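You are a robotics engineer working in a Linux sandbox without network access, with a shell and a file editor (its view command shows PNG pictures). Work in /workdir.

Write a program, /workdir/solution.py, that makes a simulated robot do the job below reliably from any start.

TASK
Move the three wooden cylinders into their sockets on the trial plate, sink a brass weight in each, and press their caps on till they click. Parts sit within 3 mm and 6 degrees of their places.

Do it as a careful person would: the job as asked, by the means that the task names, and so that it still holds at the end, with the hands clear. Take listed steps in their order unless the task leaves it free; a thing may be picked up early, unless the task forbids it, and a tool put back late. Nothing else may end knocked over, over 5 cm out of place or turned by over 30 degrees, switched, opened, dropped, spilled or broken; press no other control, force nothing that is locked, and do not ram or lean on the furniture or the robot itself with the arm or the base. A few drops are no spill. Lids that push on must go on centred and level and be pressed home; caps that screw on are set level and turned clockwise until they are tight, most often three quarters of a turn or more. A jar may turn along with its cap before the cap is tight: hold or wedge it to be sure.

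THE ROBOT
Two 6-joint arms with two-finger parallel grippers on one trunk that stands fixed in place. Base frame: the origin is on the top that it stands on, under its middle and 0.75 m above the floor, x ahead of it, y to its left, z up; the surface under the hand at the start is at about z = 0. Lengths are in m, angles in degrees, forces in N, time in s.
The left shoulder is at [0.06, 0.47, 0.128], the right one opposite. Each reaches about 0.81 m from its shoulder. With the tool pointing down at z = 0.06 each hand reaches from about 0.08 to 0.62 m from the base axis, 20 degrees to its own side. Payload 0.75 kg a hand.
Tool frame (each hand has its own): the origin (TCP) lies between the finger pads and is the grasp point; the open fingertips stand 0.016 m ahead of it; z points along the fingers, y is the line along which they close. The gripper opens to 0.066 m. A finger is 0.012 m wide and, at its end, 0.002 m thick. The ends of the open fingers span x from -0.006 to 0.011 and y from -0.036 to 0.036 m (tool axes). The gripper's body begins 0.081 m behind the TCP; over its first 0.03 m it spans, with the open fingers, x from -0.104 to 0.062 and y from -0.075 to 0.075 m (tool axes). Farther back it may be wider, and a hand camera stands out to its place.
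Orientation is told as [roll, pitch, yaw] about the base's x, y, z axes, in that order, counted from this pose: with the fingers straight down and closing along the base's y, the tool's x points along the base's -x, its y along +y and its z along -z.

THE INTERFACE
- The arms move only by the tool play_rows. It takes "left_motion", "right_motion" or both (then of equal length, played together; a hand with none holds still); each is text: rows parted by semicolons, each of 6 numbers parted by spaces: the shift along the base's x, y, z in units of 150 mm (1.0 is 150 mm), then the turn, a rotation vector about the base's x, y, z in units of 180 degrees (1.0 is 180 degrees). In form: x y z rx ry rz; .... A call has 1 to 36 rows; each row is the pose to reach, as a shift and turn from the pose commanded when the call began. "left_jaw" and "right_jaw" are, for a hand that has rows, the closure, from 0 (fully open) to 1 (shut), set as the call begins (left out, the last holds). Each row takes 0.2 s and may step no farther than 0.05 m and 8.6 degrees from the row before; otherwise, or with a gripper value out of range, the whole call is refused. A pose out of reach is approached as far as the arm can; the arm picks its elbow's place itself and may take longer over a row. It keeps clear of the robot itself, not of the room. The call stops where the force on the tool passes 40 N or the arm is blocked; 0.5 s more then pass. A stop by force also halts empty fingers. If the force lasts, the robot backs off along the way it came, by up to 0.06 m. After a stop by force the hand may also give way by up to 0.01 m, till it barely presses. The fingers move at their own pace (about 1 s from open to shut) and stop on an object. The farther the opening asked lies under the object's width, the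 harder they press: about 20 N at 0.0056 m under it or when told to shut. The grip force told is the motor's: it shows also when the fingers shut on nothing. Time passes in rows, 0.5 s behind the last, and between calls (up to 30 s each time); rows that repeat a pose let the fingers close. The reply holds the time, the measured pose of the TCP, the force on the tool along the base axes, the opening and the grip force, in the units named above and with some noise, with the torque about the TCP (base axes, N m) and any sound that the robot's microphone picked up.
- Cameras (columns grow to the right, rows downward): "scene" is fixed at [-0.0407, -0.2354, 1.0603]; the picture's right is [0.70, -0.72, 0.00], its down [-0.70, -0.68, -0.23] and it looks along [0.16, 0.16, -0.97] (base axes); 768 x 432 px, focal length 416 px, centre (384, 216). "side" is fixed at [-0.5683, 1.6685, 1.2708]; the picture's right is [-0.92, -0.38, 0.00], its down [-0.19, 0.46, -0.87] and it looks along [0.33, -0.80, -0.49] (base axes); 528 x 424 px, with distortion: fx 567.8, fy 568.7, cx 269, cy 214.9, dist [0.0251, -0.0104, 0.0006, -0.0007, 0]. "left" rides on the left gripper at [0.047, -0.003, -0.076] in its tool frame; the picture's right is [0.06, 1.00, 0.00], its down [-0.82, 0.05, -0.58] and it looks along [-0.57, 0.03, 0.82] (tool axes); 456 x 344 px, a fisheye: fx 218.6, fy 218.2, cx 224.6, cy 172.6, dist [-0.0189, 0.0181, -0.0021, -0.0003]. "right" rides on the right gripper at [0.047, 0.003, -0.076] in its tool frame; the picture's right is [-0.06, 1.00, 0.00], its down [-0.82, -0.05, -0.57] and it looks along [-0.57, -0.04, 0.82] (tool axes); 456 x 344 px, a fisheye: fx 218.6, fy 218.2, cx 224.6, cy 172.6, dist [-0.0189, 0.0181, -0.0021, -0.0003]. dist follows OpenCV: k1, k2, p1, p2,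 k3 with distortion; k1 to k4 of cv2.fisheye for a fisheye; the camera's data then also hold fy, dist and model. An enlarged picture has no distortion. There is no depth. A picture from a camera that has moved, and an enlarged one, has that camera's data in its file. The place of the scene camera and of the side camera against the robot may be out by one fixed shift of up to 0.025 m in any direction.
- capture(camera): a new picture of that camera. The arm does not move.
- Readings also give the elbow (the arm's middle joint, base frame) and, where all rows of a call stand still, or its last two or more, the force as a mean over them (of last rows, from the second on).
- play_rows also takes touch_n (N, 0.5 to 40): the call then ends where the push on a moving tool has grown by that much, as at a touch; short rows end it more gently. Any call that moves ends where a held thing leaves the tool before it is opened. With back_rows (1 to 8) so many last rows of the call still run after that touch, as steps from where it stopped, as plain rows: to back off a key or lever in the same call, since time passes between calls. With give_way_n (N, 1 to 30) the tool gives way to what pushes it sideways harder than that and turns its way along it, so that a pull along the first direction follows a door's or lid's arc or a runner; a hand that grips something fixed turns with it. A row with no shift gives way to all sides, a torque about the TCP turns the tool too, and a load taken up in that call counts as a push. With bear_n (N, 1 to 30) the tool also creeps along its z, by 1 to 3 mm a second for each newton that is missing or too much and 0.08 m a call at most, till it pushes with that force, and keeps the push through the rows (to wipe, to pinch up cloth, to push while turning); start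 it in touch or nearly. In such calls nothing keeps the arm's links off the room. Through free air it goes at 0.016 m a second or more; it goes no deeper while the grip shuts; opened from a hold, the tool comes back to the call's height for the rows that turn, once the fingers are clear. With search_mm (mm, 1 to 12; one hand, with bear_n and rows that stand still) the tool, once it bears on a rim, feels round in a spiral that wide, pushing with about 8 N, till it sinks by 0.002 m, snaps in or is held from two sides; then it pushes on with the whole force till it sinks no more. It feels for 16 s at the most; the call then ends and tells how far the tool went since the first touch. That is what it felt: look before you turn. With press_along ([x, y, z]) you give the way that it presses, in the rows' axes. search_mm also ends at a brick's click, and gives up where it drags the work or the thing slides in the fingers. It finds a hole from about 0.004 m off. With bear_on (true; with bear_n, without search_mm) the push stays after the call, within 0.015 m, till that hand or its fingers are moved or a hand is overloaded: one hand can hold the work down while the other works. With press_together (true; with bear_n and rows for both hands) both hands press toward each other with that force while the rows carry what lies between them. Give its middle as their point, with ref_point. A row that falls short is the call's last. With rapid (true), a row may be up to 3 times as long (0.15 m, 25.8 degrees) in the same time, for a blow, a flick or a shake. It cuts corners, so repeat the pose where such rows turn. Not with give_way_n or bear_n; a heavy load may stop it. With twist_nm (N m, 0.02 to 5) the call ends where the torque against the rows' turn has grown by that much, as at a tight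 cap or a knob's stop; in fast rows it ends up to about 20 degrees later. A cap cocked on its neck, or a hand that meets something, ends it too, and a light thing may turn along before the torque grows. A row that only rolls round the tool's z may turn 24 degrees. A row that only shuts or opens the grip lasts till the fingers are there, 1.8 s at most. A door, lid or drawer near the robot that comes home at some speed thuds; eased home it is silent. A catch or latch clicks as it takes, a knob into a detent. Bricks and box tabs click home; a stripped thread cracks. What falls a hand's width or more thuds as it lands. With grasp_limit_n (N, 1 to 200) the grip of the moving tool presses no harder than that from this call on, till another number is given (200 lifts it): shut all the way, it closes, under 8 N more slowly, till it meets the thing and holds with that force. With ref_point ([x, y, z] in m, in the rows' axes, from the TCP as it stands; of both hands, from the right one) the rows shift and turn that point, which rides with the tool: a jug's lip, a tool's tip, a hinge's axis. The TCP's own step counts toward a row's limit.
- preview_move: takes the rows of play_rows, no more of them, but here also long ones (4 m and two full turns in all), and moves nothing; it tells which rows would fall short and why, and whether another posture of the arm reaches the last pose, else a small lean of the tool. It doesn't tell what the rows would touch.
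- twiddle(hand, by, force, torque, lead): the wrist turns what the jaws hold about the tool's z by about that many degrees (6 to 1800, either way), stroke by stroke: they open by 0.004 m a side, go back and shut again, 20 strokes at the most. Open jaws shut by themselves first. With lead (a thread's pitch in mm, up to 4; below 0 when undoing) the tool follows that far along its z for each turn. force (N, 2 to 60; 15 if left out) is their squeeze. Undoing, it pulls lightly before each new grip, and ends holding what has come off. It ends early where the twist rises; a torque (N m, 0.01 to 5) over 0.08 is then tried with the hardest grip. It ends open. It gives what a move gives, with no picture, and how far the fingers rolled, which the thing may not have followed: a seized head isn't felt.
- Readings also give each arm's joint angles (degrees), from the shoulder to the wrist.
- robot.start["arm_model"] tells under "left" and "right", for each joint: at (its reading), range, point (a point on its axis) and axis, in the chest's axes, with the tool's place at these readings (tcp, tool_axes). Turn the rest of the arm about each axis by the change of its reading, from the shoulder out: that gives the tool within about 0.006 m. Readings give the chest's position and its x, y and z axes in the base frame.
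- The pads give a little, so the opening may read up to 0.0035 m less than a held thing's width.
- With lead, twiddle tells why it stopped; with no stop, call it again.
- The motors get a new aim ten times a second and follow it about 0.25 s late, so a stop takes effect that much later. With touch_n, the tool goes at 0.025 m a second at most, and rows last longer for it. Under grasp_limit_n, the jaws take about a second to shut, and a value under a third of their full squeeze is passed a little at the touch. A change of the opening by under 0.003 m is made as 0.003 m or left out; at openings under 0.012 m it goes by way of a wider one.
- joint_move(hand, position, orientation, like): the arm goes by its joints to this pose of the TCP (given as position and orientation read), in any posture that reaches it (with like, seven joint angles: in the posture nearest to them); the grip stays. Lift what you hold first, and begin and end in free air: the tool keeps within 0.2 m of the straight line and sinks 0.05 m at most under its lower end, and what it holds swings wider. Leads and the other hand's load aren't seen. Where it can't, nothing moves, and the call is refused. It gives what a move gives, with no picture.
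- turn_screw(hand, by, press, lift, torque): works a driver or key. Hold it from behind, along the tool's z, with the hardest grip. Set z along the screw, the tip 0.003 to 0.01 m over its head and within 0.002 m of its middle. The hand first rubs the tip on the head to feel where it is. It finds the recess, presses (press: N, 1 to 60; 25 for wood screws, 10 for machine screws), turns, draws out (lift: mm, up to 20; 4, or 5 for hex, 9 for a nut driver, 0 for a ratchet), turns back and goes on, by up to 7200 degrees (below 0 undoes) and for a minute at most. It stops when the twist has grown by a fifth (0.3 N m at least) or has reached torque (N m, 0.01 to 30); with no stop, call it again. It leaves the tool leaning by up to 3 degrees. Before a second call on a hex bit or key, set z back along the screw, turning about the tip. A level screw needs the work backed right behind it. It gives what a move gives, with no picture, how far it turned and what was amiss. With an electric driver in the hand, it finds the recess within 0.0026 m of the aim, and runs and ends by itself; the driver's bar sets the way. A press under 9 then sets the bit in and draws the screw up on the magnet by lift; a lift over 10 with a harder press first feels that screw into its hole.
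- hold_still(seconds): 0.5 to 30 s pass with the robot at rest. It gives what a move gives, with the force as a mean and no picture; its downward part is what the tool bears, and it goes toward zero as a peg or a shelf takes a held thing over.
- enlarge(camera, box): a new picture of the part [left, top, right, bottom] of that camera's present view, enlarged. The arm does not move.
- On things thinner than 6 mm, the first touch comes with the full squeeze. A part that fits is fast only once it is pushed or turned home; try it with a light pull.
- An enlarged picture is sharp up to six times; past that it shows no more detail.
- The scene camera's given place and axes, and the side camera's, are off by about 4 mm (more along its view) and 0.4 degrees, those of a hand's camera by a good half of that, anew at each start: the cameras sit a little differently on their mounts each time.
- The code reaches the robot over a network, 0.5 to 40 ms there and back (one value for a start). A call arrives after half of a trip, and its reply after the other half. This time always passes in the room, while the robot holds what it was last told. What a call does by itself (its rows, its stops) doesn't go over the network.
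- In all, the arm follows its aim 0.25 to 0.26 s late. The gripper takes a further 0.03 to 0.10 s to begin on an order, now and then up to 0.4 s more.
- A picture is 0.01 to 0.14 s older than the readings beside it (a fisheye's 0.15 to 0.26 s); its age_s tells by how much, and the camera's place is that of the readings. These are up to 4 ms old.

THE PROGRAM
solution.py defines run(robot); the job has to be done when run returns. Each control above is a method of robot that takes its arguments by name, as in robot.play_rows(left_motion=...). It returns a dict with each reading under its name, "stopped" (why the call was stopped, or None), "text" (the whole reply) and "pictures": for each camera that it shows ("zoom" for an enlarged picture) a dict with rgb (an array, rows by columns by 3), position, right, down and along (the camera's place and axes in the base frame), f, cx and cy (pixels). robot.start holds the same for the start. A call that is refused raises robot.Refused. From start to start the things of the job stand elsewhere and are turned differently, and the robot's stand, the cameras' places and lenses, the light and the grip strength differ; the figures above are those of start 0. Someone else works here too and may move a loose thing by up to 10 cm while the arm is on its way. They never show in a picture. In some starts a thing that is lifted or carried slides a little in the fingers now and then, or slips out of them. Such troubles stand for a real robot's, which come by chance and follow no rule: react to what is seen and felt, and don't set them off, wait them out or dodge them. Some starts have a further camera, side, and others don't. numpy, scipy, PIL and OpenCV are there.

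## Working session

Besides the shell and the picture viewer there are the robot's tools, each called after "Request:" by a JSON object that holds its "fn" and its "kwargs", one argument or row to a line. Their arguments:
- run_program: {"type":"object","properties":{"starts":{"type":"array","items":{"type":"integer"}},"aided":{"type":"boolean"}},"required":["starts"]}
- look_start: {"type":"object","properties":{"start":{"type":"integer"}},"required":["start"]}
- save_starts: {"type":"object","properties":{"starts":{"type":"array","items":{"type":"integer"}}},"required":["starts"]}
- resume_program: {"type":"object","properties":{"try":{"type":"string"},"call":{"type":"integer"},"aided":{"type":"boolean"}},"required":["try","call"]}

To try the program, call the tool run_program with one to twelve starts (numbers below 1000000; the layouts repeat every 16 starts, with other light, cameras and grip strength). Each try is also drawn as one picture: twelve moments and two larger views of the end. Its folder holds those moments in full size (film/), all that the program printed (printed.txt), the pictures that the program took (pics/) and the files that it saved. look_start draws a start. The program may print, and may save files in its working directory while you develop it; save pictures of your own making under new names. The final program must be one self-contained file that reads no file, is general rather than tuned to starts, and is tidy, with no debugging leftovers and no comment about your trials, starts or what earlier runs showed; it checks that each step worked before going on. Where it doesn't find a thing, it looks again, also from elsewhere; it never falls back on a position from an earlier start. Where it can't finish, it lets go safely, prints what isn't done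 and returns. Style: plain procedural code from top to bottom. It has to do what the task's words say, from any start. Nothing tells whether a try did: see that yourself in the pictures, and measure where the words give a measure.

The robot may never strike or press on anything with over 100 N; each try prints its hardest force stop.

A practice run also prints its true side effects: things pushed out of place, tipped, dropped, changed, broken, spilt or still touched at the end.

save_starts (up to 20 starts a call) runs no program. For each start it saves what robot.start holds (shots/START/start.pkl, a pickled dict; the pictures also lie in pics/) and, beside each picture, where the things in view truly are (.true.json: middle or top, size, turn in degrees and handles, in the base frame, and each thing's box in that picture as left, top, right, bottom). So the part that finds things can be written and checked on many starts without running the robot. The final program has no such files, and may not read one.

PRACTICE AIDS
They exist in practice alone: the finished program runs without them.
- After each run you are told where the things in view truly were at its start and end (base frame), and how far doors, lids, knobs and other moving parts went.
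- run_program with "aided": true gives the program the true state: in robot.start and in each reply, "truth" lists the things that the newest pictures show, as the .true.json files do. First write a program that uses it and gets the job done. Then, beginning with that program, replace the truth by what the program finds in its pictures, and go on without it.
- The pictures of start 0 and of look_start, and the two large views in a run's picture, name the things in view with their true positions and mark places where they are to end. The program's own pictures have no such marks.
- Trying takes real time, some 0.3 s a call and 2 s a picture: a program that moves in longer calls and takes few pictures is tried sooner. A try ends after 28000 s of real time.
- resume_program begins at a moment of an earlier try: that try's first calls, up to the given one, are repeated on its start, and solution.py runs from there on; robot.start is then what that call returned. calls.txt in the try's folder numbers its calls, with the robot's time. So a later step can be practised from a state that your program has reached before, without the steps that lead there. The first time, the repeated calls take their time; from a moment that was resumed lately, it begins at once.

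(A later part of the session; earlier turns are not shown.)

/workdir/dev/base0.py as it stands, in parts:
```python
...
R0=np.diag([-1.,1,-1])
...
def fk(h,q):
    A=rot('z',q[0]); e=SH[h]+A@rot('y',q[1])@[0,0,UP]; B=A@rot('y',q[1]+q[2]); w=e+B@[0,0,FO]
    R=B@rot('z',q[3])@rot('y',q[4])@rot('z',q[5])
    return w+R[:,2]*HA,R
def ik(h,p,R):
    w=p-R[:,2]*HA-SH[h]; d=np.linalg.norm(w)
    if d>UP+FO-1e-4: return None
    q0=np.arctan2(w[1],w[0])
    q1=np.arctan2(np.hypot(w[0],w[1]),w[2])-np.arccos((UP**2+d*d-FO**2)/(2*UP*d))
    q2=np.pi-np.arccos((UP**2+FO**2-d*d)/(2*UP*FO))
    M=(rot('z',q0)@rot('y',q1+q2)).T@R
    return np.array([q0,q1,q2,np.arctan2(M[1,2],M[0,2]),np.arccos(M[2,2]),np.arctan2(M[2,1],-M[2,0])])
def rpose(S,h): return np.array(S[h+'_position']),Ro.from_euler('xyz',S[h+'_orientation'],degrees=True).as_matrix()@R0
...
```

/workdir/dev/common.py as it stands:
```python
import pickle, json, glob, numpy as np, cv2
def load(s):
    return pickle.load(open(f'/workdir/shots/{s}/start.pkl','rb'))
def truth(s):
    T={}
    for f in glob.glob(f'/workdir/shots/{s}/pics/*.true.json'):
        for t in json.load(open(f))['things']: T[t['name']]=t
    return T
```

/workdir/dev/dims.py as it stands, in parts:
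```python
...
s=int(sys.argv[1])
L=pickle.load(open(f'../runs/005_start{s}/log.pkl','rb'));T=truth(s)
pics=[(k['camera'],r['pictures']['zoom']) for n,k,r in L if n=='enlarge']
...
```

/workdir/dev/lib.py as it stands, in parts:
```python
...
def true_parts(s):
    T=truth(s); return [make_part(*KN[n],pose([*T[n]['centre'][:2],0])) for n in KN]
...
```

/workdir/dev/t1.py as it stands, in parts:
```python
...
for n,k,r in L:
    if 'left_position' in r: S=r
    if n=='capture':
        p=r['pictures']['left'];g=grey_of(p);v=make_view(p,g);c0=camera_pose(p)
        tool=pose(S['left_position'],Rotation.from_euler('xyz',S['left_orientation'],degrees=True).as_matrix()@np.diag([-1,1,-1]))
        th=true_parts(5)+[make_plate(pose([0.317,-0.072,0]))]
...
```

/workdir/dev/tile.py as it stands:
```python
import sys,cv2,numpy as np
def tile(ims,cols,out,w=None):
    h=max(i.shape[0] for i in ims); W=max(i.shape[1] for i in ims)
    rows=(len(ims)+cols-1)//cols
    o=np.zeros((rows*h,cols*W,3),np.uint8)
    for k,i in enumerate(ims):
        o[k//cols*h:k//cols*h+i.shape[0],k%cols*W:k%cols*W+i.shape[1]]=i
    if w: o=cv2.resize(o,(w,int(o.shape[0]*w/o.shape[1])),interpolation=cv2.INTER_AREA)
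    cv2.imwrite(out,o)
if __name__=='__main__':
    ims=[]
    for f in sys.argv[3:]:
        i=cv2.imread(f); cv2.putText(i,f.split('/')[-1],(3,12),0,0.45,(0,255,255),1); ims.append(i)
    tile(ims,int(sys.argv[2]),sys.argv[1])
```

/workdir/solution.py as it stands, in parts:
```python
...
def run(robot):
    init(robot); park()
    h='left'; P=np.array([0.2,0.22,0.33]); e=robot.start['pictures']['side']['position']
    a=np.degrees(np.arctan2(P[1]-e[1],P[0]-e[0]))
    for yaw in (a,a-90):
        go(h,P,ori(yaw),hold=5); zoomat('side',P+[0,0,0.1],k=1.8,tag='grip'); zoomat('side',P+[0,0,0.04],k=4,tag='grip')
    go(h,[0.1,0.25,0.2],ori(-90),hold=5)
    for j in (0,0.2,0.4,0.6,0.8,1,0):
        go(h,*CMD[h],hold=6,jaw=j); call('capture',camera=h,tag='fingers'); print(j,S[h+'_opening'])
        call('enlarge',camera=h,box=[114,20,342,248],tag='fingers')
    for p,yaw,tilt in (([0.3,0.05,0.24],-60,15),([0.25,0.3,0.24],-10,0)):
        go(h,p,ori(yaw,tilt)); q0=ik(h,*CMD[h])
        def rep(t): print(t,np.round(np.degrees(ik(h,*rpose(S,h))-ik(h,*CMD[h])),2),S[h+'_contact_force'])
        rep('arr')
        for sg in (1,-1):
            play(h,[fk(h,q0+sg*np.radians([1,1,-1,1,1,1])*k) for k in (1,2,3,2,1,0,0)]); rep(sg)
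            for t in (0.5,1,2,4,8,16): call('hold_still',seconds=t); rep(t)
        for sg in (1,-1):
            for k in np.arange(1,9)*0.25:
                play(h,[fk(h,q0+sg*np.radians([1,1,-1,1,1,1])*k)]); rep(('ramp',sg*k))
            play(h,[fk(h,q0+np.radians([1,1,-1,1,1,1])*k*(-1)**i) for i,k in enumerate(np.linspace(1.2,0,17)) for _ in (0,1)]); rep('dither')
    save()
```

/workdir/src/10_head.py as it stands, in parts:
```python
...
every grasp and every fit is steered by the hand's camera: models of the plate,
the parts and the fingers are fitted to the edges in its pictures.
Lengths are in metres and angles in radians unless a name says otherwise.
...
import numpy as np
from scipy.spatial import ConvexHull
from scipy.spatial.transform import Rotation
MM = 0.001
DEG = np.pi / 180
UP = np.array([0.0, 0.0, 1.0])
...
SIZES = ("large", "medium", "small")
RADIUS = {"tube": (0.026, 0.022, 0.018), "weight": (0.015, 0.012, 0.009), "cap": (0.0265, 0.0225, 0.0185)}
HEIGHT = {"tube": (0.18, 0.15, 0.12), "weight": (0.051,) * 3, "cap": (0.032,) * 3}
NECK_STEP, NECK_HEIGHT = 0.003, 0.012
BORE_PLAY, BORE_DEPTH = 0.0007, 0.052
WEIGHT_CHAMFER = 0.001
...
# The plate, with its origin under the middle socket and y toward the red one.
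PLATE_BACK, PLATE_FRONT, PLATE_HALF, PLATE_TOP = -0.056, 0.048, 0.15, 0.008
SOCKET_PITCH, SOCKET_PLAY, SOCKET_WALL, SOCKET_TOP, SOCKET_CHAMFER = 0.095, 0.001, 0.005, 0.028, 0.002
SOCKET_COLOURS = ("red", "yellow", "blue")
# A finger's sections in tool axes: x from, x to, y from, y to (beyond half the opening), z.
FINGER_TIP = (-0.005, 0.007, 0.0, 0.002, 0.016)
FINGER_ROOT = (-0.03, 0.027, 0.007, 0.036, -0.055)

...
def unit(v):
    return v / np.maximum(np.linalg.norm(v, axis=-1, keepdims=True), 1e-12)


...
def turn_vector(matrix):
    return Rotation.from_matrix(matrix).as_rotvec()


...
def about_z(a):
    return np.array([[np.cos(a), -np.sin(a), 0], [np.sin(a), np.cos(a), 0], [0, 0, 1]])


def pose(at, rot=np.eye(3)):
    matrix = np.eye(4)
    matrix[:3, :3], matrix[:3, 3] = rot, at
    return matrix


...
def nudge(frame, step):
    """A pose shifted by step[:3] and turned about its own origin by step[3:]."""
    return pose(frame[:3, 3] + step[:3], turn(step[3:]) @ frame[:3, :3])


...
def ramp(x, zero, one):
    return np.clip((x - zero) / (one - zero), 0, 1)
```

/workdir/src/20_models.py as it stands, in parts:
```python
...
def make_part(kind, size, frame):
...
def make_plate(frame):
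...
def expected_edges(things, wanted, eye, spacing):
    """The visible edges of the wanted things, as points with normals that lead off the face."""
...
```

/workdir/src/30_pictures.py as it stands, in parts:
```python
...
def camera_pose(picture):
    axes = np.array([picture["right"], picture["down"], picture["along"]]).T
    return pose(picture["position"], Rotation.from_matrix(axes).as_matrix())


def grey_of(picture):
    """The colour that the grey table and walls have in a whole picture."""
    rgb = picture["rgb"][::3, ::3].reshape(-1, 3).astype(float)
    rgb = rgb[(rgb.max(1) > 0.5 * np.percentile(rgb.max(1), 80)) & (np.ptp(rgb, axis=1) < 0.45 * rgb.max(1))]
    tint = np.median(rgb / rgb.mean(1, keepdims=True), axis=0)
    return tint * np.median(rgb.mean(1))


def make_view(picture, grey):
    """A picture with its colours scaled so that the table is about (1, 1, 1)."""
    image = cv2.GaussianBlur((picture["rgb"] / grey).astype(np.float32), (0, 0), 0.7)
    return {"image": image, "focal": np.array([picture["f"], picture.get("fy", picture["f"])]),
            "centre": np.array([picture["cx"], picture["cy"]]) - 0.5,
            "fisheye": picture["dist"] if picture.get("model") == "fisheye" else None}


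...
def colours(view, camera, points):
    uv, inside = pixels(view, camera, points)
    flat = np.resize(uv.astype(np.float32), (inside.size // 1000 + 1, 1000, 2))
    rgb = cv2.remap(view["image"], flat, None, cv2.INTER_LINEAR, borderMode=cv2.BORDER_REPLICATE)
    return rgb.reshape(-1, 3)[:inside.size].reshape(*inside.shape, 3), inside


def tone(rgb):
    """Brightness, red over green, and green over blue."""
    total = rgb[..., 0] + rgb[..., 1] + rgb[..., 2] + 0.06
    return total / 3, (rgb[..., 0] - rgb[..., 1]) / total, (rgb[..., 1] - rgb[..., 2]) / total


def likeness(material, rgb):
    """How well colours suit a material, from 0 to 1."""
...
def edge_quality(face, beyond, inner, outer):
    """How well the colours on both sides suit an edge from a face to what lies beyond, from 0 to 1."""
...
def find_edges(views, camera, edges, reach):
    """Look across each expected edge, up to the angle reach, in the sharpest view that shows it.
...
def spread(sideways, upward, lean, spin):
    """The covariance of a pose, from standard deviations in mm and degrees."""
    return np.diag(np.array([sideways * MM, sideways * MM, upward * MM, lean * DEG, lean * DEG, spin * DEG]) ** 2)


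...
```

View /workdir/tmp/a.png

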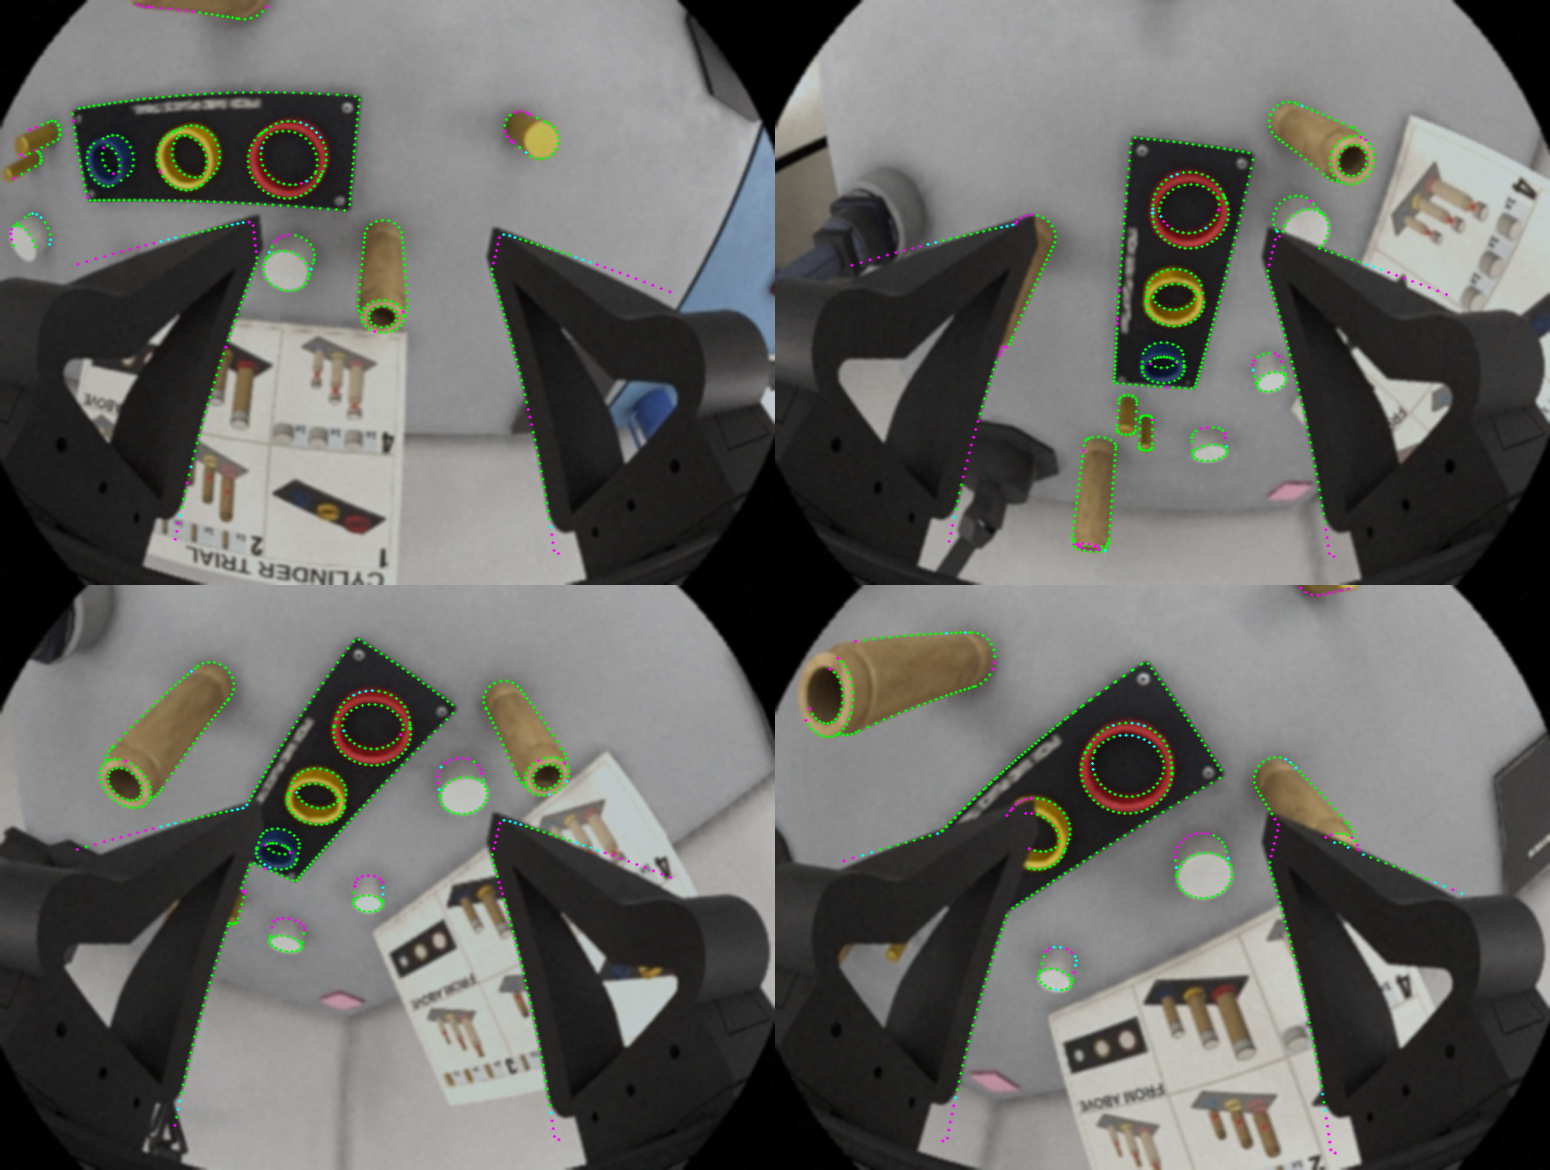

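```bash
cd /workdir/dev; cat > dimfit.py <<'E'
from lib import *
def dimfit(shots,reach=0.003,spacing=0.002,show=True):
    """shots: list of (views,camera,things,camcov,thingcov list, shared id). linear solve for dimension changes"""
    rows=[];prior={}
    for si,(views,cam,things,ccov,tcov,sid) in enumerate(shots):
        eye=cam[:3,3];e=expected_edges(things,[i for i,t in enumerate(things) if t['kind']!='fingers'],eye,spacing);off,q,g=find_edges(views,cam,e,reach)
        for i in np.nonzero((q>0.5)&(g<1/400))[0]:
            t=things[e['owner'][i]];P=e['point'][i];n=e['normal'][i];d=np.linalg.norm(P-eye);J={}
            l=(P-t['pose'][:3,3])@t['pose'][:3,:3];nl=n@t['pose'][:3,:3]
            for k,v in enumerate(np.r_[n,np.cross(P-eye,n)]): J[('c',si,k)]=-v;prior[('c',si,k)]=ccov[k,k]
            for k,v in enumerate(np.r_[n,np.cross(P-t['pose'][:3,3],n)]): J[('t',sid,e['owner'][i],k)]=v;prior[('t',sid,e['owner'][i],k)]=tcov[e['owner'][i]][k,k]
            f=e['face'][i]
            if f=='plate':
                if abs(abs(l[1])-PLATE_HALF)<1e-6: J['half%+d'%np.sign(l[1])]=nl[1]*np.sign(l[1])
                else: J['front' if l[0]>0 else 'back']=nl[0]
                if l[2]>1e-6: J['ptop']=nl[2]
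            elif t['kind']=='plate':
                s=SOCKET_COLOURS.index(f);l[1]-=(1-s)*SOCKET_PITCH;r=np.hypot(*l[:2])
                J['ringr%d_%.1f'%(s,(r-RADIUS['tube'][s])/MM)]=nl[:2]@l[:2]/r
                if s!=1:J['pitch%d'%s]=nl[1]*(1-s)
                if abs(l[2]-SOCKET_TOP)<1e-4:J['stop']=nl[2]
                if abs(l[2]-PLATE_TOP)<1e-4:J['ptop']=nl[2]
            else:
                r=np.hypot(*l[:2]);lv=[z for s in t['solids'] for z in(s['low'],s['high']) if abs(z-l[2])<6e-5]
                nm='bore' if e['beyond'][i]=='bore' else 'R%+.1f'%((r-t['radius'])/MM)
                J[f"{t['kind']}{t['size']}_{nm}"]=nl[:2]@l[:2]/r
                if lv: J[f"{t['kind']}_z"+('%.1f'%abs(l[2]/MM) if l[2]<0.01 else 'H-%.1f'%abs((t['height']-l[2])/MM))]=nl[2]
            rows.append((J,off[i]*d,np.hypot(0.4*g[i]*d,0.03*MM)))
    keys=list({k for J,_,_ in rows for k in J});ix={k:i for i,k in enumerate(keys)}
    import scipy.sparse as sp
    A=sp.lil_matrix((len(rows),len(keys)))
    for i,(J,_,_) in enumerate(rows):
        for k,v in J.items():A[i,ix[k]]=v
    A=A.tocsr();b=np.array([r[1] for r in rows]);sg=np.array([r[2] for r in rows]);x=np.zeros(len(keys))
    for wd in (20,10,6,4,3,2,2,2):
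        w=1/sg**2/(1+((b-A@x)/sg/wd)**2)**2;N=(A.T@sp.diags(w)@A).toarray()+np.diag([1/prior.get(k,(2*MM)**2) for k in keys]);x=np.linalg.solve(N,A.T@(w*b))
    sd=np.sqrt(np.diag(np.linalg.inv(N)))
    print(len(b),np.median(abs(b-A@x))/MM,'; '.join(f'{k} {x[ix[k]]/MM:+.2f}({sd[ix[k]]/MM:.2f})' for k in sorted(k for k in keys if isinstance(k,str))))
if __name__=='__main__':
    shots=[]
    for s,pl,d in ((5,(0.317,-0.072),{'scene':[-12.07,8.12,0.66,-3.41,3.3,-0.9],'side':[-10.34,14.83,3.74,0,0,2.68]}),(2,(0.2675,0.0306),{'scene':[19.46,31.84,-0.3,-13.41,9.09,-1.79],'side':[6.09,13.27,4.1,1.56,3.68,-1.55]})):
        L=pickle.load(open(f'../runs/005_start{s}/log.pkl','rb'));th=true_parts(s)+[make_plate(pose([*pl,0]))]
        for c in('scene','side'):
            g=grey_of(load(s)['pictures'][c]);ps=[r['pictures']['zoom'] for n,k,r in L if n=='enlarge' and k['camera']==c];vs=[make_view(p,g) for p in ps]
            cam=nudge(camera_pose(ps[0]),np.array(d[c])*1e-3)
            fr={'camera':spread(10,10,1,1)}
            if c=='scene':fr[9]=spread(5,.01,.01,1)
            cam,_=fit(vs,cam,th,fr,[.01,.006,.004,.002,.002],0.003);print(gap(camera_pose(ps[0]),cam)*1e3,th[9]['pose'][:2]*1e3,np.array([t['support'] for t in th]))
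            shots.append((vs,cam,th,spread(10,10,1,1),[spread(.3,.02,.01,1)]*9+[spread(3,.01,.001,1)],s))
    dimfit(shots)
E
python3 dimfit.py
cat > fing.py <<'E'
from lib import *
from scipy.optimize import least_squares
def toolpose(S,h): return pose(S[h+'_position'],Rotation.from_euler('xyz',S[h+'_orientation'],degrees=True).as_matrix()@np.diag([-1,1,-1]))
D=[]
for s in range(16):
    d=load(s)
    for h in HANDS:
        p=d['pictures'][h];m=np.linalg.inv(toolpose(d,h))@camera_pose(p);D.append((f'{s}{h}',make_view(p,grey_of(p)),m,d[h+'_opening']))
        if s<3: print(m[:3,3]/MM,turn_vector(m[:3,:3])/DEG,p['f'],p['cx'],p['dist'])
for n,k,r in pickle.load(open('../runs/006_start9/log.pkl','rb')):
    if 'left_position' in r:S=r
    if n=='capture' and S['left_opening']>0.005:
        p=r['pictures']['left'];D.append(('9left',make_view(p,grey_of(p)),D[18][2],S['left_opening']))
# tips: topmost corner (A) and lower end of the tip's inner edge (B), by hand-free fit of three lines per finger
ids=sorted({d[0] for d in D})
x0=np.r_[-3,10,0,2, -30,7, 24,36, np.zeros(6*len(ids))];sg=np.r_[5,5,.5,.5,10,10,10,10,np.tile([1.5,1.5,1.5,3,3,3],len(ids))]
def lines(x,o):
    P=[];N=[]
    for sd in(-1,1):
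        f=lambda a,b,z:np.array([a*MM,sd*(o/2+b*MM),z])
        A,B,C,E,F=f(x[1],x[2],.016),f(x[0],x[2],.016),f(x[4],x[5],-.055),f(x[1],x[3],.016),f(x[6],x[7],-.055)
        for a,b,n,lo,hi in((A,B,6,.15,.85),(B,C,14,.05,.8),(E,F,14,.03,.5)):
            P.append(a+np.linspace(lo,hi,n)[:,None]*(b-a));N.append(np.tile(unit(b-a)*sd*(-1 if a is E else 1),(n,1)))
    return np.vstack(P),np.vstack(N)
x=x0.copy()
cam=lambda x,d:nudge(d[2],x[8+6*ids.index(d[0]):][:6]*1e-3)
for reach in(.07,.05,.03,.02,.01,.01):
    M=[]
    for d in D:
        c=cam(x,d);P,T=lines(x,d[3]);n=unit(np.cross(T,P-c[:3,3]));n*=np.sign(n[0,1])
        e={'point':P,'normal':n,'face':np.full(len(P),'finger'),'beyond':np.full(len(P),'table')}
        off,q,g=find_edges([d[1]],c,e,reach);M.append((q>.5,(unit(P-c[:3,3])+off[:,None]*n)@c[:3,:3],n@c[:3,:3]))
    def f(x):
        r=np.concatenate([((unit(lines(x,d[3])[0]-(c:=cam(x,d))[:3,3])@c[:3,:3]-u)*n).sum(1)[ok] for d,(ok,u,n) in zip(D,M)])/.003;sc=reach/.003/4
        return np.r_[np.sign(r)*sc*np.sqrt(np.log1p((r/sc)**2)),(x-x0)/sg]
    x=least_squares(f,x,max_nfev=4).x;print(x[:8],np.median(abs(f(x))))
print(x[8:].reshape(-1,6).std(0),abs(x[8:].reshape(-1,6)).max(0))
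E
python3 fing.py
```

```text
[-9.74  6.65  2.35 -1.65  5.65 -1.46] [[1000.      0.28    0.03  315.43]
 [  -0.28 1000.     -0.06  -70.01]] [0.99 0.93 0.96 0.38 0.45 0.5  0.99 1.   0.98 0.75]
[-8.96 15.34  5.98  0.76  2.27  1.98] [[1000.      0.28    0.03  315.43]
 [  -0.28 1000.     -0.06  -70.01]] [0.93 0.96 0.9  0.59 0.87 1.   0.76 0.8  0.82 0.78]
[10.64 11.95  1.79  5.23  1.15 -1.89] [[1000.      0.26    0.03  265.21]
 [  -0.26 1000.     -0.01   30.01]] [0.97 0.92 0.91 0.59 0.47 0.33 1.   0.98 1.   0.81]
[ 9.16 14.73  4.11  1.16  4.71 -3.33] [[1000.      0.26    0.03  265.21]
 [  -0.26 1000.     -0.01   30.01]] [0.96 0.93 0.48 0.85 1.   0.   1.   1.   1.   0.4 ]
5460 0.05615621703063811 back +1.22(0.03); cap0_R+0.0 -0.02(0.01); cap0_R-0.0 -0.01(0.02); cap1_R+0.0 -0.01(0.01); cap1_R-0.0 +0.01(0.02); cap2_R+0.0 -0.03(0.02); cap2_R-0.0 +0.00(0.02); cap_z0.0 -0.03(0.05); cap_zH-0.0 -1.60(0.04); front +1.50(0.03); half+1 -0.18(0.05); half-1 -0.36(0.04); pitch0 +0.06(0.03); pitch2 +0.02(0.03); ptop -0.55(0.04); ringr0_1.0 -0.09(0.02); ringr0_3.0 -0.49(0.06); ringr0_6.0 +0.41(0.01); ringr1_1.0 -0.09(0.02); ringr1_3.0 -0.56(0.07); ringr1_6.0 +0.47(0.01); ringr2_1.0 -0.02(0.02); ringr2_3.0 -0.67(0.34); ringr2_6.0 +0.36(0.01); stop -0.92(0.04); tube0_R+0.0 -0.03(0.02); tube0_R-0.0 -0.02(0.01); tube0_R-1.0 -1.62(0.28); tube0_R-3.0 -0.03(0.01); tube0_bore +0.24(0.02); tube1_R+0.0 +0.00(0.01); tube1_R-0.0 +0.00(0.02); tube1_R-1.0 -1.58(0.24); tube1_R-3.0 +0.02(0.01); tube1_bore +0.01(0.02); tube2_R+0.0 +0.00(0.02); tube2_R-0.0 +0.01(0.02); tube2_R-1.0 -1.80(0.26); tube2_R-3.0 +0.02(0.02); tube2_bore -0.00(0.02); tube_z0.0 -1.66(0.21); tube_z1.0 -0.13(0.06); tube_zH-0.0 -1.55(0.06); tube_zH-12.0 -2.65(0.07); weight0_R+0.0 +0.12(0.03); weight0_R-0.0 +0.11(0.02); weight0_R-1.0 +0.00(0.14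); weight1_R+0.0 -0.16(0.02); weight1_R-0.0 -0.11(0.04); weight1_R-1.0 -0.14(0.17); weight2_R+0.0 -0.09(0.03); weight2_R-0.0 -0.08(0.04); weight2_R-1.0 -0.31(0.20); weight_z0.0 -0.64(0.15); weight_z1.0 -0.57(0.06); weight_zH-0.0 -0.68(0.12); weight_zH-1.0 -0.79(0.07)
[ 47.71  -2.43 -76.29] [-28.05 -26.52  83.63] 218.6 224.6 [-0.02  0.02 -0.   -0.  ]
[ 46.95   2.33 -75.62] [-26.8  -28.56  90.21] 218.6 224.6 [-0.02  0.02 -0.   -0.  ]
[ 47.57  -3.62 -76.18] [-28.01 -26.42  83.55] 218.6 224.6 [-0.02  0.02 -0.   -0.  ]
[ 46.23   2.51 -75.51] [-26.77 -28.52  90.19] 218.6 224.6 [-0.02  0.02 -0.   -0.  ]
[ 47.96  -3.05 -76.2 ] [-28.17 -26.51  83.69] 218.6 224.6 [-0.02  0.02 -0.   -0.  ]
[ 46.56   2.38 -75.63] [-27.03 -28.58  90.21] 218.6 224.6 [-0.02  0.02 -0.   -0.  ]
[ -1.88   7.85   0.19   2.12 -25.88   6.56  22.19  32.69] 0.29350973439481587
[ -1.61   8.11   0.09   2.38 -26.33   6.74  22.66  32.36] 0.1437705054793673
[ -1.58   8.19   0.07   2.26 -26.46   6.82  22.56  32.83] 0.13203151713150324
[ -1.63   8.15   0.01   2.2  -26.71   6.88  22.61  32.4 ] 0.12262304660621315
[ -1.64   8.14   0.02   2.17 -26.76   6.91  22.52  32.69] 0.12015061102333349
[ -1.64   8.15   0.01   2.17 -26.78   6.92  22.55  32.59] 0.12072682925970284
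[2.01 1.3  2.31 1.56 0.96 1.88] [4.56 2.93 5.22 3.73 2.35 4.24]
```

```bash
cd /workdir/dev; cat > t2.py <<'E'
from base0 import *
np.set_printoptions(precision=2,suppress=True,linewidth=200)
def jac(h,q):
    p,R=fk(h,q);J=np.zeros((6,6))
    for j in range(6):
        d=np.zeros(6);d[j]=1e-5;p2,R2=fk(h,q+d);J[:,j]=np.r_[p2-p,Ro.from_matrix(R2@R.T).as_rotvec()]/1e-5
    return J
L=pickle.load(open('../runs/006_start9/log.pkl','rb'));h='left'
print(L[0][2]['left_position'],L[0][2]['left_orientation'])
A=[]
for n,k,r in L[1:]:
    if 'left_position' not in r: continue
    p,R=rpose(r,h);pc,Rc=k['cmd'][h];Rc=Rc@rpose(L[0][2],h)[1].T@R0;q=ik(h,p,R);qc=ik(h,pc,Rc)
    if q is None or qc is None: continue
    W=np.r_[r[h+'_contact_force'],r[h+'_ft_torque']];tau=jac(h,q).T@W
    ja=np.array(r[h+'_joint angles']);qj=np.array([-ja[0],ja[1]+np.degrees(UA),ja[3]-np.degrees(UA),-ja[4],ja[5],-ja[6]])
    A.append((n[:4],(p-pc)*1e3,np.degrees(q-qc),tau,W[3:],qj-np.degrees(q)))
for a in A[1:7]+A[13:16]+A[20:22]+A[27:46]: print(*a[:5])
print(np.mean([a[5] for a in A],0),np.std([a[5] for a in A],0))
E
python3 t2.py
```

```text
[0.3368, 0.1046, 0.2152] [1.0, 0.9, -0.3]
play [-1.1  1.1  1.2] [ 0.43  0.88 -0.93 -0.12  1.6   0.77] [-0.15  1.04  1.52 -0.13  0.06 -0.14] [ 0.06 -0.02  0.14]
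play [-1.1  1.2  1.6] [ 0.47  0.85 -0.98 -0.14  1.6   0.81] [-0.11  0.55  1.34 -0.05  0.34 -0.13] [0.1  0.01 0.13]
play [-1.1  1.1  2.1] [ 0.46  0.81 -1.05 -0.16  1.61  0.79] [-0.43  0.74  1.16 -0.35  0.07 -0.14] [ 0.08 -0.02  0.14]
play [0.5 4.1 6. ] [ 0.65  0.55 -1.77 -0.23  2.41  0.73] [0.14 0.33 2.3  0.07 1.24 0.09] [-0.08  0.03 -0.09]
play [-0.1  0.1  4.8] [-0.05  1.03 -2.01  0.05  2.11 -0.2 ] [ 0.18  0.27  1.49  0.06  0.86 -0.11] [0.03 0.07 0.11]
play [1.2 0.1 7.6] [ 0.32  0.56 -1.87 -0.01  2.24  0.69] [ 0.4  -0.19 -2.22  0.37 -1.09  0.13] [ 0.08  0.09 -0.13]
play [0.6 1.2 7.1] [ 0.32  0.34 -1.61 -0.11  2.22  0.69] [ 0.14  0.13 -0.67  0.2  -0.39  0.05] [ 0.12 -0.02 -0.05]
play [-1.1 -1.  -1.3] [-0.11  1.33 -1.98 -0.13  2.35  0.86] [-0.25  1.28  3.83 -0.05  2.51  0.14] [-0.13 -0.04 -0.15]
play [ 4.4 -0.4 -5.6] [ 0.42  2.11 -2.37  0.01  2.47  0.68] [ 0.3  -0.69 -3.58  0.19 -2.61  0.1 ] [ 0.14  0.   -0.09]
hold [ 2.6 -0.1 -4.6] [ 0.3   1.8  -2.09 -0.08  2.4   0.67] [ 0.42  0.36 -1.16  0.21 -1.15  0.07] [ 0.03 -0.02 -0.06]
hold [ 2.1 -0.2 -3.3] [ 0.23  1.71 -2.19 -0.07  2.49  0.6 ] [ 0.07 -0.16 -0.9   0.09 -0.67  0.08] [ 0.04 -0.03 -0.07]
hold [-2.6 -0.6  1.9] [-0.33  0.77 -1.69  0.07  2.11 -0.34] [-0.07  0.15  0.75 -0.08  0.54 -0.08] [-0.04  0.01  0.08]
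hold [-1.7 -0.3  1.4] [-0.25  0.8  -1.64  0.15  2.03 -0.28] [ 0.03  0.08  0.14 -0.02  0.06 -0.04] [-0.03  0.01  0.04]
play [-3.35 -1.17  2.31] [-0.37  0.54 -1.37 -0.11  1.68 -0.1 ] [-0.83  0.41  1.34 -0.3   0.91 -0.08] [ 0.01 -0.06  0.1 ]
play [-3.4   0.04  0.81] [-0.2   0.69 -1.39 -0.36  2.1   0.06] [-0.81  1.25  3.42 -0.42  2.17 -0.11] [-0.16  0.01  0.09]
play [-4.34 -0.18  0.91] [-0.29  0.51 -1.13 -0.39  1.86  0.13] [-0.9   1.11  3.09 -0.46  2.04 -0.13] [-0.05  0.06  0.12]
play [-3.88  0.09  1.11] [-0.25  0.4  -0.97 -0.33  1.67  0.22] [-0.19  0.41  2.36 -0.14  1.72 -0.1 ] [-0.1  -0.01  0.09]
play [-4.4  -0.56  0.21] [-0.44  0.7  -1.29 -0.1   2.02  0.07] [-0.56  1.39  3.54 -0.3   2.23 -0.01] [-0.13  0.01 -0.01]
play [-4.12 -0.73 -0.2 ] [-0.41  0.63 -1.08 -0.13  1.72  0.17] [-0.53  1.44  3.94 -0.31  2.55 -0.11] [-0.12 -0.01  0.1 ]
play [-3.63 -0.82 -0.01] [-0.28  0.66 -1.16 -0.33  1.71  0.19] [-0.97  0.91  3.37 -0.46  2.45 -0.1 ] [0.05 0.06 0.1 ]
play [-4.04 -1.03  0.28] [-0.46  0.83 -1.49 -0.02  2.1   0.16] [-0.45  1.01  3.42 -0.26  2.34  0.03] [-0.12  0.   -0.05]
play [ 0.8 -0.9 -2.9] [ 0.11  1.33 -1.62 -0.19  1.8   0.32] [ 0.04 -0.18 -1.66  0.11 -1.25  0.04] [ 0.13 -0.04 -0.02]
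play [ 3.26  0.55 -3.71] [ 0.35  1.56 -1.87  0.06  2.16  0.55] [-0.03  0.77 -0.33  0.07 -0.73  0.12] [-0.06 -0.09 -0.11]
play [ 3.83 -0.02 -4.42] [ 0.3   1.82 -2.13  0.23  2.31  0.33] [ 0.49  0.05 -1.69  0.32 -1.44  0.11] [ 0.06 -0.1  -0.08]
play [ 3.7  -1.31 -5.13] [ 0.24  2.13 -2.47  0.18  2.48  0.22] [ 0.41 -0.57 -3.2   0.21 -2.34  0.04] [ 0.13 -0.02 -0.02]
play [ 4.28 -0.41 -5.35] [ 0.48  1.89 -2.04 -0.15  2.13  0.48] [ 0.64 -0.57 -3.45  0.25 -2.52 -0.  ] [0.14 0.02 0.01]
play [ 3.46 -1.54 -6.36] [ 0.21  2.17 -2.31  0.16  2.36  0.5 ] [ 0.2  -0.21 -3.15  0.16 -2.54  0.14] [ 0.04 -0.08 -0.12]
play [ 5.15 -0.59 -5.88] [ 0.52  1.96 -2.04 -0.03  2.04  0.61] [ 0.95 -0.5  -3.56  0.44 -2.64  0.07] [ 0.16 -0.04 -0.05]
play [ 4.25 -1.36 -6.5 ] [ 0.27  2.17 -2.27  0.25  2.29  0.37] [ 0.51 -0.18 -2.86  0.19 -2.24  0.09] [ 0.07  0.03 -0.1 ]
play [ 4.45 -1.15 -5.12] [ 0.28  2.04 -2.31  0.33  2.29  0.23] [ 0.33 -0.75 -3.39  0.18 -2.35  0.09] [ 0.18 -0.02 -0.07]
[ 0.    0.02 -0.02 -0.    0.04  0.05] [0.05 0.05 0.06 0.04 0.05 0.05]
```

```bash
cd /workdir; python3 - <<'E'
import re
f='src/10_head.py';s=open(f).read()
s=s.replace("NECK_STEP, NECK_HEIGHT = 0.003, 0.012","NECK_STEP, NECK_HEIGHT = 0.003, 0.014")
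s=s.replace("BORE_PLAY, BORE_DEPTH = 0.0007, 0.052","BORE_PLAY, BORE_DEPTH = 0.0008, 0.052")
s=s.replace('"weight": (0.015, 0.012, 0.009)','"weight": (0.0151, 0.0119, 0.0089)')
s=s.replace("-0.056, 0.048, 0.15, 0.008","-0.055, 0.0497, 0.1498, 0.008")
s=s.replace("0.095, 0.001, 0.005, 0.028, 0.002","0.095, 0.001, 0.0054, 0.0278, 0.0015")
s=s.replace("(-0.005, 0.007, 0.0, 0.002, 0.016)","(-0.00164, 0.00815, 0.0, 0.00217, 0.016)").replace("(-0.03, 0.027, 0.007, 0.036, -0.055)","(-0.0268, 0.02255, 0.0069, 0.0326, -0.055)")
s=s.replace("from scipy.spatial import ConvexHull","from scipy.interpolate import BSpline\nfrom scipy.spatial import ConvexHull")
open(f,'w').write(s)
E
cat > src/40_finding.py <<'E'
# ---------------------------------------------------------------- finding things in a picture

LEAFLET_HALF, LEAFLET_HEIGHT, LEAFLET_RUN, LEAFLET_DEPTH = 0.21, 0.265, 0.134, 0.2
ON_TABLE = spread(6, 0.05, 0.02, 1)


def table_grid(centre, half_x, half_y, step):
    x, y = np.meshgrid(np.arange(-half_x, half_x + step, step), np.arange(-half_y, half_y + step, step))
    return np.stack([x + centre[0], y + centre[1], np.zeros_like(x)], -1)


def circle(count):
    a = np.arange(count) * 2 * np.pi / count
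    return np.c_[np.cos(a), np.sin(a), np.zeros(count)]


def peaks(places, merit, apart, least, most):
    """The numbers of the best places that lie apart from each other."""
    found, merit = [], merit.copy()
    while len(found) < most and len(merit) and merit.max() > least:
        found.append(merit.argmax())
        merit[np.linalg.norm(places - places[found[-1]], axis=1) < apart] = -1
    return found


def spot_plate(view, camera):
    """The plate, roughly, from the row of its three coloured rings; None if they do not show."""
    grid = table_grid((0.3, 0), 0.35, 0.5, 0.003).reshape(-1, 3) + SOCKET_TOP * UP

    def ring_merit(size, centres):
        radius = RADIUS["tube"][size] + SOCKET_PLAY + SOCKET_WALL / 2
        on, off = (likeness(SOCKET_COLOURS[size], colours(view, camera, centres[:, None] + r * circle(12))[0]).mean(1)
                   for r in (radius, radius + 0.015))
        return on - off

    rings = []
    for size in (0, 2):
        merit = ring_merit(size, grid)
        rings.append([(grid[n], merit[n]) for n in peaks(grid, merit, 0.03, 0.15, 6)])
    best, plate = 0.9, None
    for red, red_merit in rings[0]:
        for blue, blue_merit in rings[1]:
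            middle, row = (red + blue) / 2, red - blue
            merit = red_merit + blue_merit + ring_merit(1, middle[None])[0]
            if abs(np.linalg.norm(row) - 2 * SOCKET_PITCH) < 0.025 and merit > best:
                best, plate = merit, make_plate(pose(middle * [1, 1, 0], about_z(np.arctan2(-row[0], row[1]))))
    return plate


def spot_leaflet(view, camera):
    """The pose of the middle of the leaflet's front edge, from the border of its bright sheet, or None."""
    share = np.linspace(0.06, 0.94, 9)[:, None]
    slope, side = np.array([LEAFLET_RUN, 0, LEAFLET_HEIGHT]), np.array([0, 1, 0])
    border = np.vstack([(2 * share - 1) * LEAFLET_HALF * side, 0.7 * share[::2] * slope + LEAFLET_HALF * side,
                        0.7 * share[::2] * slope - LEAFLET_HALF * side])
    outward = np.repeat([-unit(slope), side, -side], [9, 5, 5], axis=0)
    paper = dict(view, image=cv2.morphologyEx(view["image"], cv2.MORPH_CLOSE, np.ones((3, 3))))
    best, at, yaw = 0, np.array([0.5, 0, 0]), 0.0
    for half, step, margin, yaws in ((0.3, 0.012, 0.016, np.arange(-18, 19, 3)), (0.02, 0.004, 0.008, range(-3, 4))):
        grid, best = table_grid(at, half, half, step).reshape(-1, 3), 0
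        for trial in yaw + np.array(yaws) * DEG:
            (inner, seen), (outer, _) = (colours(paper, camera, grid[:, None] + (border + s * outward) @ about_z(trial).T)
                                         for s in (-margin, margin))
            light = tone(inner)[0]
            merit = (seen * ramp(light, 1.0, 1.2) * ramp(light / tone(outer)[0], 1.08, 1.3)
                     * likeness("grey", inner) * ramp(tone(outer)[0], 0.3, 0.6)).mean(1)
            if merit.max() > best:
                best, at, yaw = merit.max(), grid[merit.argmax()], trial
    return pose(at, about_z(yaw)) if best > 0.3 else None


def standing_merit(view, camera, kind, size, places):
    """How well the outline of a part that stood at each of these places would suit the view."""
    radius, height, eye = RADIUS[kind][size], HEIGHT[kind][size], camera[:3, 3]
    face = {"tube": "wood", "weight": "brass", "cap": "lid"}[kind]
    rgb, seen = colours(view, camera, places + UP * height * (1 if kind == "cap" else 0.6))
    rows = np.nonzero(seen & (likeness(FACES[face], rgb) > 0.1))[0]
    away = unit((places[rows] - eye) * [1, 1, 0])[:, None]
    forth, left = np.vstack([circle(14)[:, :2], [(0, 1), (0, -1)] * 3]).T
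    level = np.r_[forth[:14] > 0, 0.2, 0.2, 0.5, 0.5, 0.8, 0.8]
    if kind == "cap":
        forth, left, level = forth[:14], left[:14], np.ones(14)
    outward = forth[:, None] * away + left[:, None] * np.cross(UP, away)
    pixel = np.linalg.norm(places[rows] - eye, axis=1)[:, None, None] / view["focal"][0]
    margin = np.maximum(0.004 if kind == "tube" else 0.0025, 1.4 * pixel)
    axis = places[rows, None] + level[:, None] * height * UP
    (inner, _), (outer, seen) = (colours(view, camera, axis + (radius + s * margin) * outward) for s in (-1, 1))
    merit = np.zeros(len(places))
    merit[rows] = np.where(seen, edge_quality(face, "table", inner, outer), 0.3).mean(1)
    return merit


def fit_standing(views, camera, others, kind, size, centre, reach):
    """The best fit of a part that stands on the table within reach of centre, or None."""
    places = table_grid(centre, reach, reach, 0.002 if reach < 0.1 else 0.003).reshape(-1, 3)
    for other in others:
        if "radius" in other and not other.get("in_hand"):
            places = places[np.linalg.norm(places - other["pose"][:3, 3], axis=1) > other["radius"]]
    merit, best = standing_merit(views[0], camera, kind, size, places), None
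    for n in peaks(places, merit, 0.015, 0.35, 3):
        part = make_part(kind, size, pose(places[n]))
        distance = np.linalg.norm(places[n] + UP * part["height"] / 2 - camera[:3, 3])
        fit(views, camera, [part, *others], {0: ON_TABLE}, np.array([5, 3, 1.5]) * MM / distance, 0.003 / distance)
        if part["shown"] >= 12 and (best is None or part["support"] > best["support"]):
            best = part
    return best


E
cd dev; cat > t3.py <<'E'
from lib import *
for s in range(16):
    p=load(s)['pictures']['scene'];v=make_view(p,grey_of(p));c=camera_pose(p);t0=time.time()
    pl=spot_plate(v,c);t1=time.time();lf=spot_leaflet(v,c);t2=time.time();T=truth(s)
    off=pl['pose'][:2,3]-np.round((pl['pose'][:2,3]-[.315,.03])/.05)*.05-[.315,.03] if pl else np.zeros(2)
    o=f'{s} plate {None if pl is None else (pl["pose"][:2,3]*1e3).round()} off {(off*1e3).round()} '
    if lf is not None and 'leaflet' in T:
        o+=f"leaf {((np.r_[T['leaflet']['centre'][:2]+off,0]-lf[:3,3])@lf[:3,:3]*1e3).round()[:2]} {turn_vector(lf[:3,:3])[2]/DEG-90-T['leaflet']['yaw']:.0f}"
    else:o+=str(lf is not None)
    g=table_grid((0.28,0),.4,.62,.003).reshape(-1,3);tp=true_parts(s)
    for kind in RADIUS:
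        M=np.array([standing_merit(v,c,kind,z,g) for z in range(3)]);m=M.max(0);o+='\n   '+kind
        for n in peaks(g,m,.03,.45,7):
            d=[np.linalg.norm(t['pose'][:2,3]+off-g[n,:2]) if t['kind']==kind else 9 for t in tp]
            o+=f" {m[n]:.2f}"+(f"[{M[:,n].argmax()}/{np.argmin(d)%3}]" if min(d)<.025 else f"x({g[n,0]:.2f},{g[n,1]:.2f})")
    print(o,f'| {t1-t0:.1f} {t2-t1:.1f} {time.time()-t2:.1f}')
E
python3 t3.py
```

```text
0 plate [193. -30.] off [-22. -10.] leaf [ 23. -19.] 6
   tube 0.97[0/0] 0.74[2/2] 0.57[2/1] 0.46x(0.28,0.11)
   weight 1.00[1/0] 0.99[2/1] 0.80x(0.21,-0.05) 0.73x(0.18,-0.01) 0.69[2/2] 0.50x(0.21,-0.01)
   cap 1.00[0/0] 1.00[2/2] 1.00[1/1] 0.82x(0.65,0.09) 0.81x(0.43,-0.02) 0.79x(0.66,0.14) 0.77x(0.40,-0.16) | 0.4 0.1 0.8
1 plate [219. -42.] off [  4. -22.] leaf [ 45. -11.] 0
   tube 0.91[2/2] 0.74[2/1] 0.57[2/0] 0.46x(0.44,-0.02)
   weight 1.00[2/1] 0.72x(0.23,-0.02) 0.63x(0.23,-0.06) 0.63[2/0] 0.58[2/2]
   cap 1.00[0/0] 1.00[2/2] 1.00[1/1] 0.78x(0.59,0.04) 0.76x(0.33,0.08) 0.76x(0.59,0.22) 0.74x(-0.00,0.48) | 0.3 0.1 0.8
2 plate [253.  10.] off [-12. -20.] leaf [87. -9.] 0
   tube 0.99[1/1] 0.97[2/2] 0.95[0/0]
   weight 0.70[2/1] 0.59x(0.25,0.03) 0.58[2/2] 0.54x(0.26,-0.00)
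   cap 1.00[2/2] 1.00[0/0] 1.00[1/1] 0.96x(0.41,0.16) 0.79x(0.37,-0.21) 0.72x(0.39,0.03) 0.70x(0.58,-0.27) | 0.3 0.1 0.8
3 plate [309. -42.] off [ -6. -22.] leaf [84. -5.] 0
   tube 0.90[1/1] 0.89[0/0] 0.78[2/2] 0.57x(0.44,-0.09) 0.56x(0.35,-0.41) 0.47x(0.30,-0.37) 0.45[1/1]
   weight 1.00[2/1] 0.94[1/0] 0.69x(0.30,-0.06) 0.68x(0.32,-0.02) 0.64[2/2]
   cap 1.00[2/2] 1.00[0/0] 1.00[1/1] 0.99x(0.09,-0.07) 0.72x(0.48,-0.30) 0.72x(0.51,0.01) 0.69x(0.51,-0.18) | 0.3 0.1 1.1
4 plate [288. -15.] off [23.  5.] leaf [33. -0.] -23
   tube 0.98x(0.20,-0.15) 0.56x(0.35,0.19) 0.52x(0.21,-0.18) 0.50x(0.45,0.20)
   weight 0.75x(0.30,0.01) 0.65x(0.28,-0.03) 0.48x(0.31,0.27) 0.47x(0.35,-0.23)
   cap 1.00x(0.36,-0.48) 1.00x(0.17,0.06) 1.00x(0.08,0.08) 0.79x(0.48,-0.25) 0.77x(0.47,-0.04) 0.74x(0.64,0.10) 0.71x(0.51,-0.15) | 0.3 0.1 0.8
5 plate [330. -78.] off [15. -8.] True
   tube 0.98[0/0] 0.98[1/1] 0.88[2/2] 0.51x(0.26,-0.44)
   weight 0.97[1/0] 0.94[2/1] 0.73x(0.32,-0.09) 0.66x(0.35,-0.05) 0.48[2/2]
   cap 1.00[0/0] 1.00[2/2] 1.00[1/1] 0.79x(0.58,0.51) 0.76x(0.54,-0.25) 0.75x(0.54,-0.02) 0.71x(0.57,0.07) | 0.3 0.1 0.8
6 plate [321. -30.] off [  6. -10.] leaf [72. -8.] -8
   tube 0.94[0/0] 0.94[2/2] 0.86[2/1]
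   weight 0.95[2/1] 0.80x(0.33,-0.00) 0.78x(0.32,-0.05) 0.72[1/0] 0.51[2/2]
   cap 1.00[2/2] 1.00[0/0] 0.89x(0.46,0.06) 0.84x(0.46,0.10) 0.81x(0.67,0.02) 0.75x(0.63,0.55) 0.75x(0.52,-0.11) | 0.3 0.1 0.9
7 plate [307. -29.] off [-8. -9.] leaf [88.  2.] -1
   tube 0.79[1/0] 0.59[2/2] 0.47x(0.30,-0.43) 0.47[2/1]
   weight 1.00[1/0] 0.98[1/1] 0.86x(0.31,0.00) 0.82x(0.30,-0.05) 0.53x(0.28,-0.02) 0.53x(0.33,-0.03) 0.48[2/2]
   cap 1.00[0/0] 1.00[2/2] 0.86x(0.57,0.10) 0.82x(0.55,0.02) 0.81x(0.38,0.09) 0.80x(0.40,0.04) 0.78x(0.15,0.38) | 0.3 0.1 0.8
8 plate [273.   9.] off [  8. -21.] leaf [92. -6.] 0
   tube 0.99[0/0] 0.86[2/1] 0.60[2/2]
   weight 1.00[1/0] 0.95[2/1] 0.81x(0.29,-0.00) 0.77x(0.26,0.03) 0.49x(0.60,0.12) 0.47x(0.26,-0.00)
   cap 1.00[2/2] 1.00[1/1] 0.82x(-0.04,-0.56) 0.78x(0.67,-0.04) 0.75x(0.68,-0.30) 0.74x(-0.09,0.58) 0.74x(0.38,-0.25) | 0.3 0.1 0.8
9 plate None off [0. 0.] leaf [118. -10.] -1
   tube 0.98x(0.25,-0.36) 0.62[2/1]
   weight 0.98x(0.26,-0.48) 0.97x(0.19,0.18) 0.81x(0.26,-0.00) 0.77x(0.31,0.01)
   cap 1.00x(0.25,-0.27) 1.00x(0.18,0.37) 0.96x(0.38,-0.14) 0.89x(-0.07,0.56) 0.85x(0.68,-0.00) 0.80x(0.16,0.45) 0.78x(0.68,0.56) | 0.3 0.1 0.8
10 plate [277.  39.] off [12.  9.] leaf [  86. -132.] -2
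   tube 0.90[2/1] 0.82[0/0] 0.74[2/2] 0.51x(0.46,-0.11)
   weight 1.00[1/0] 0.90[2/1] 0.79x(0.29,0.02) 0.78x(0.27,0.06) 0.49[2/2]
   cap 1.00[0/0] 1.00[2/2] 1.00[1/1] 0.91x(0.48,0.17) 0.87x(0.49,-0.18) 0.80x(0.52,-0.07) 0.78x(0.63,-0.14) | 0.3 0.1 0.8
11 plate [279. -65.] off [14.  5.] leaf [74. -2.] -7
   tube 0.95[0/0] 0.60[2/1] 0.55[2/2] 0.47x(0.22,-0.19) 0.45x(0.27,0.20)
   weight 0.98[2/1] 0.86[1/0] 0.61x(0.29,-0.04) 0.61x(0.27,-0.08) 0.58[2/2]
   cap 1.00[2/2] 1.00[0/0] 1.00[1/1] 0.74x(0.66,0.51) 0.74x(0.45,-0.29) 0.72x(0.52,0.09) 0.70x(0.58,-0.24) | 0.3 0.1 0.8
12 plate [330. -21.] off [15. -1.] leaf [77. -1.] 9
   tube 0.94[0/0] 0.86[2/2] 0.78[2/1] 0.52x(0.27,-0.09)
   weight 1.00[1/0] 0.72x(0.34,-0.04) 0.68x(0.32,-0.00) 0.58[2/1] 0.46[2/2]
   cap 1.00[0/0] 1.00[2/2] 1.00[1/1] 0.79x(-0.05,0.54) 0.79x(0.53,0.11) 0.79x(0.54,-0.00) 0.77x(-0.00,0.54) | 0.3 0.1 0.8
13 plate [297. -14.] off [-18.   6.] leaf [96. -7.] -1
   tube 1.00[2/2] 1.00[1/1] 0.87[0/0] 0.54[2/0]
   weight 1.00[2/1] 1.00[1/0] 0.77x(0.32,0.01) 0.71x(0.27,-0.02) 0.59x(0.30,-0.02)
   cap 1.00[0/0] 1.00[2/2] 1.00[1/1] 0.75x(0.49,-0.22) 0.74x(-0.08,0.03) 0.72x(0.38,-0.30) 0.71x(0.55,0.15) | 0.3 0.1 0.8
14 plate [232. -14.] off [17.  6.] leaf [94. -2.] -2
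   tube 0.98[0/0] 0.95[2/2] 0.95[1/1] 0.54x(0.12,-0.30)
   weight 0.93[2/1] 0.75[1/0] 0.69[2/2] 0.67x(0.22,0.01) 0.63x(0.23,-0.03)
   cap 1.00[0/0] 1.00[2/2] 1.00[1/1] 0.84x(-0.05,0.24) 0.80x(0.41,0.24) 0.77x(0.43,0.55) 0.77x(-0.09,0.22) | 0.3 0.1 0.7
15 plate [127. -36.] off [ 12. -16.] leaf [94.  3.] 0
   tube 0.99[1/1] 0.89[1/0] 0.78[2/2] 0.51x(0.14,-0.04) 0.51x(0.11,-0.03)
   weight 1.00[1/0] 1.00[2/1] 0.79x(0.11,-0.06) 0.72x(0.14,-0.05) 0.60x(0.11,-0.03) 0.59x(0.15,-0.02) 0.46[2/2]
   cap 1.00[2/2] 1.00[0/0] 1.00[1/1] 0.82x(0.44,0.54) 0.81x(0.55,0.22) 0.79x(0.32,0.02) 0.79x(0.37,0.17) | 0.3 0.1 0.9
```

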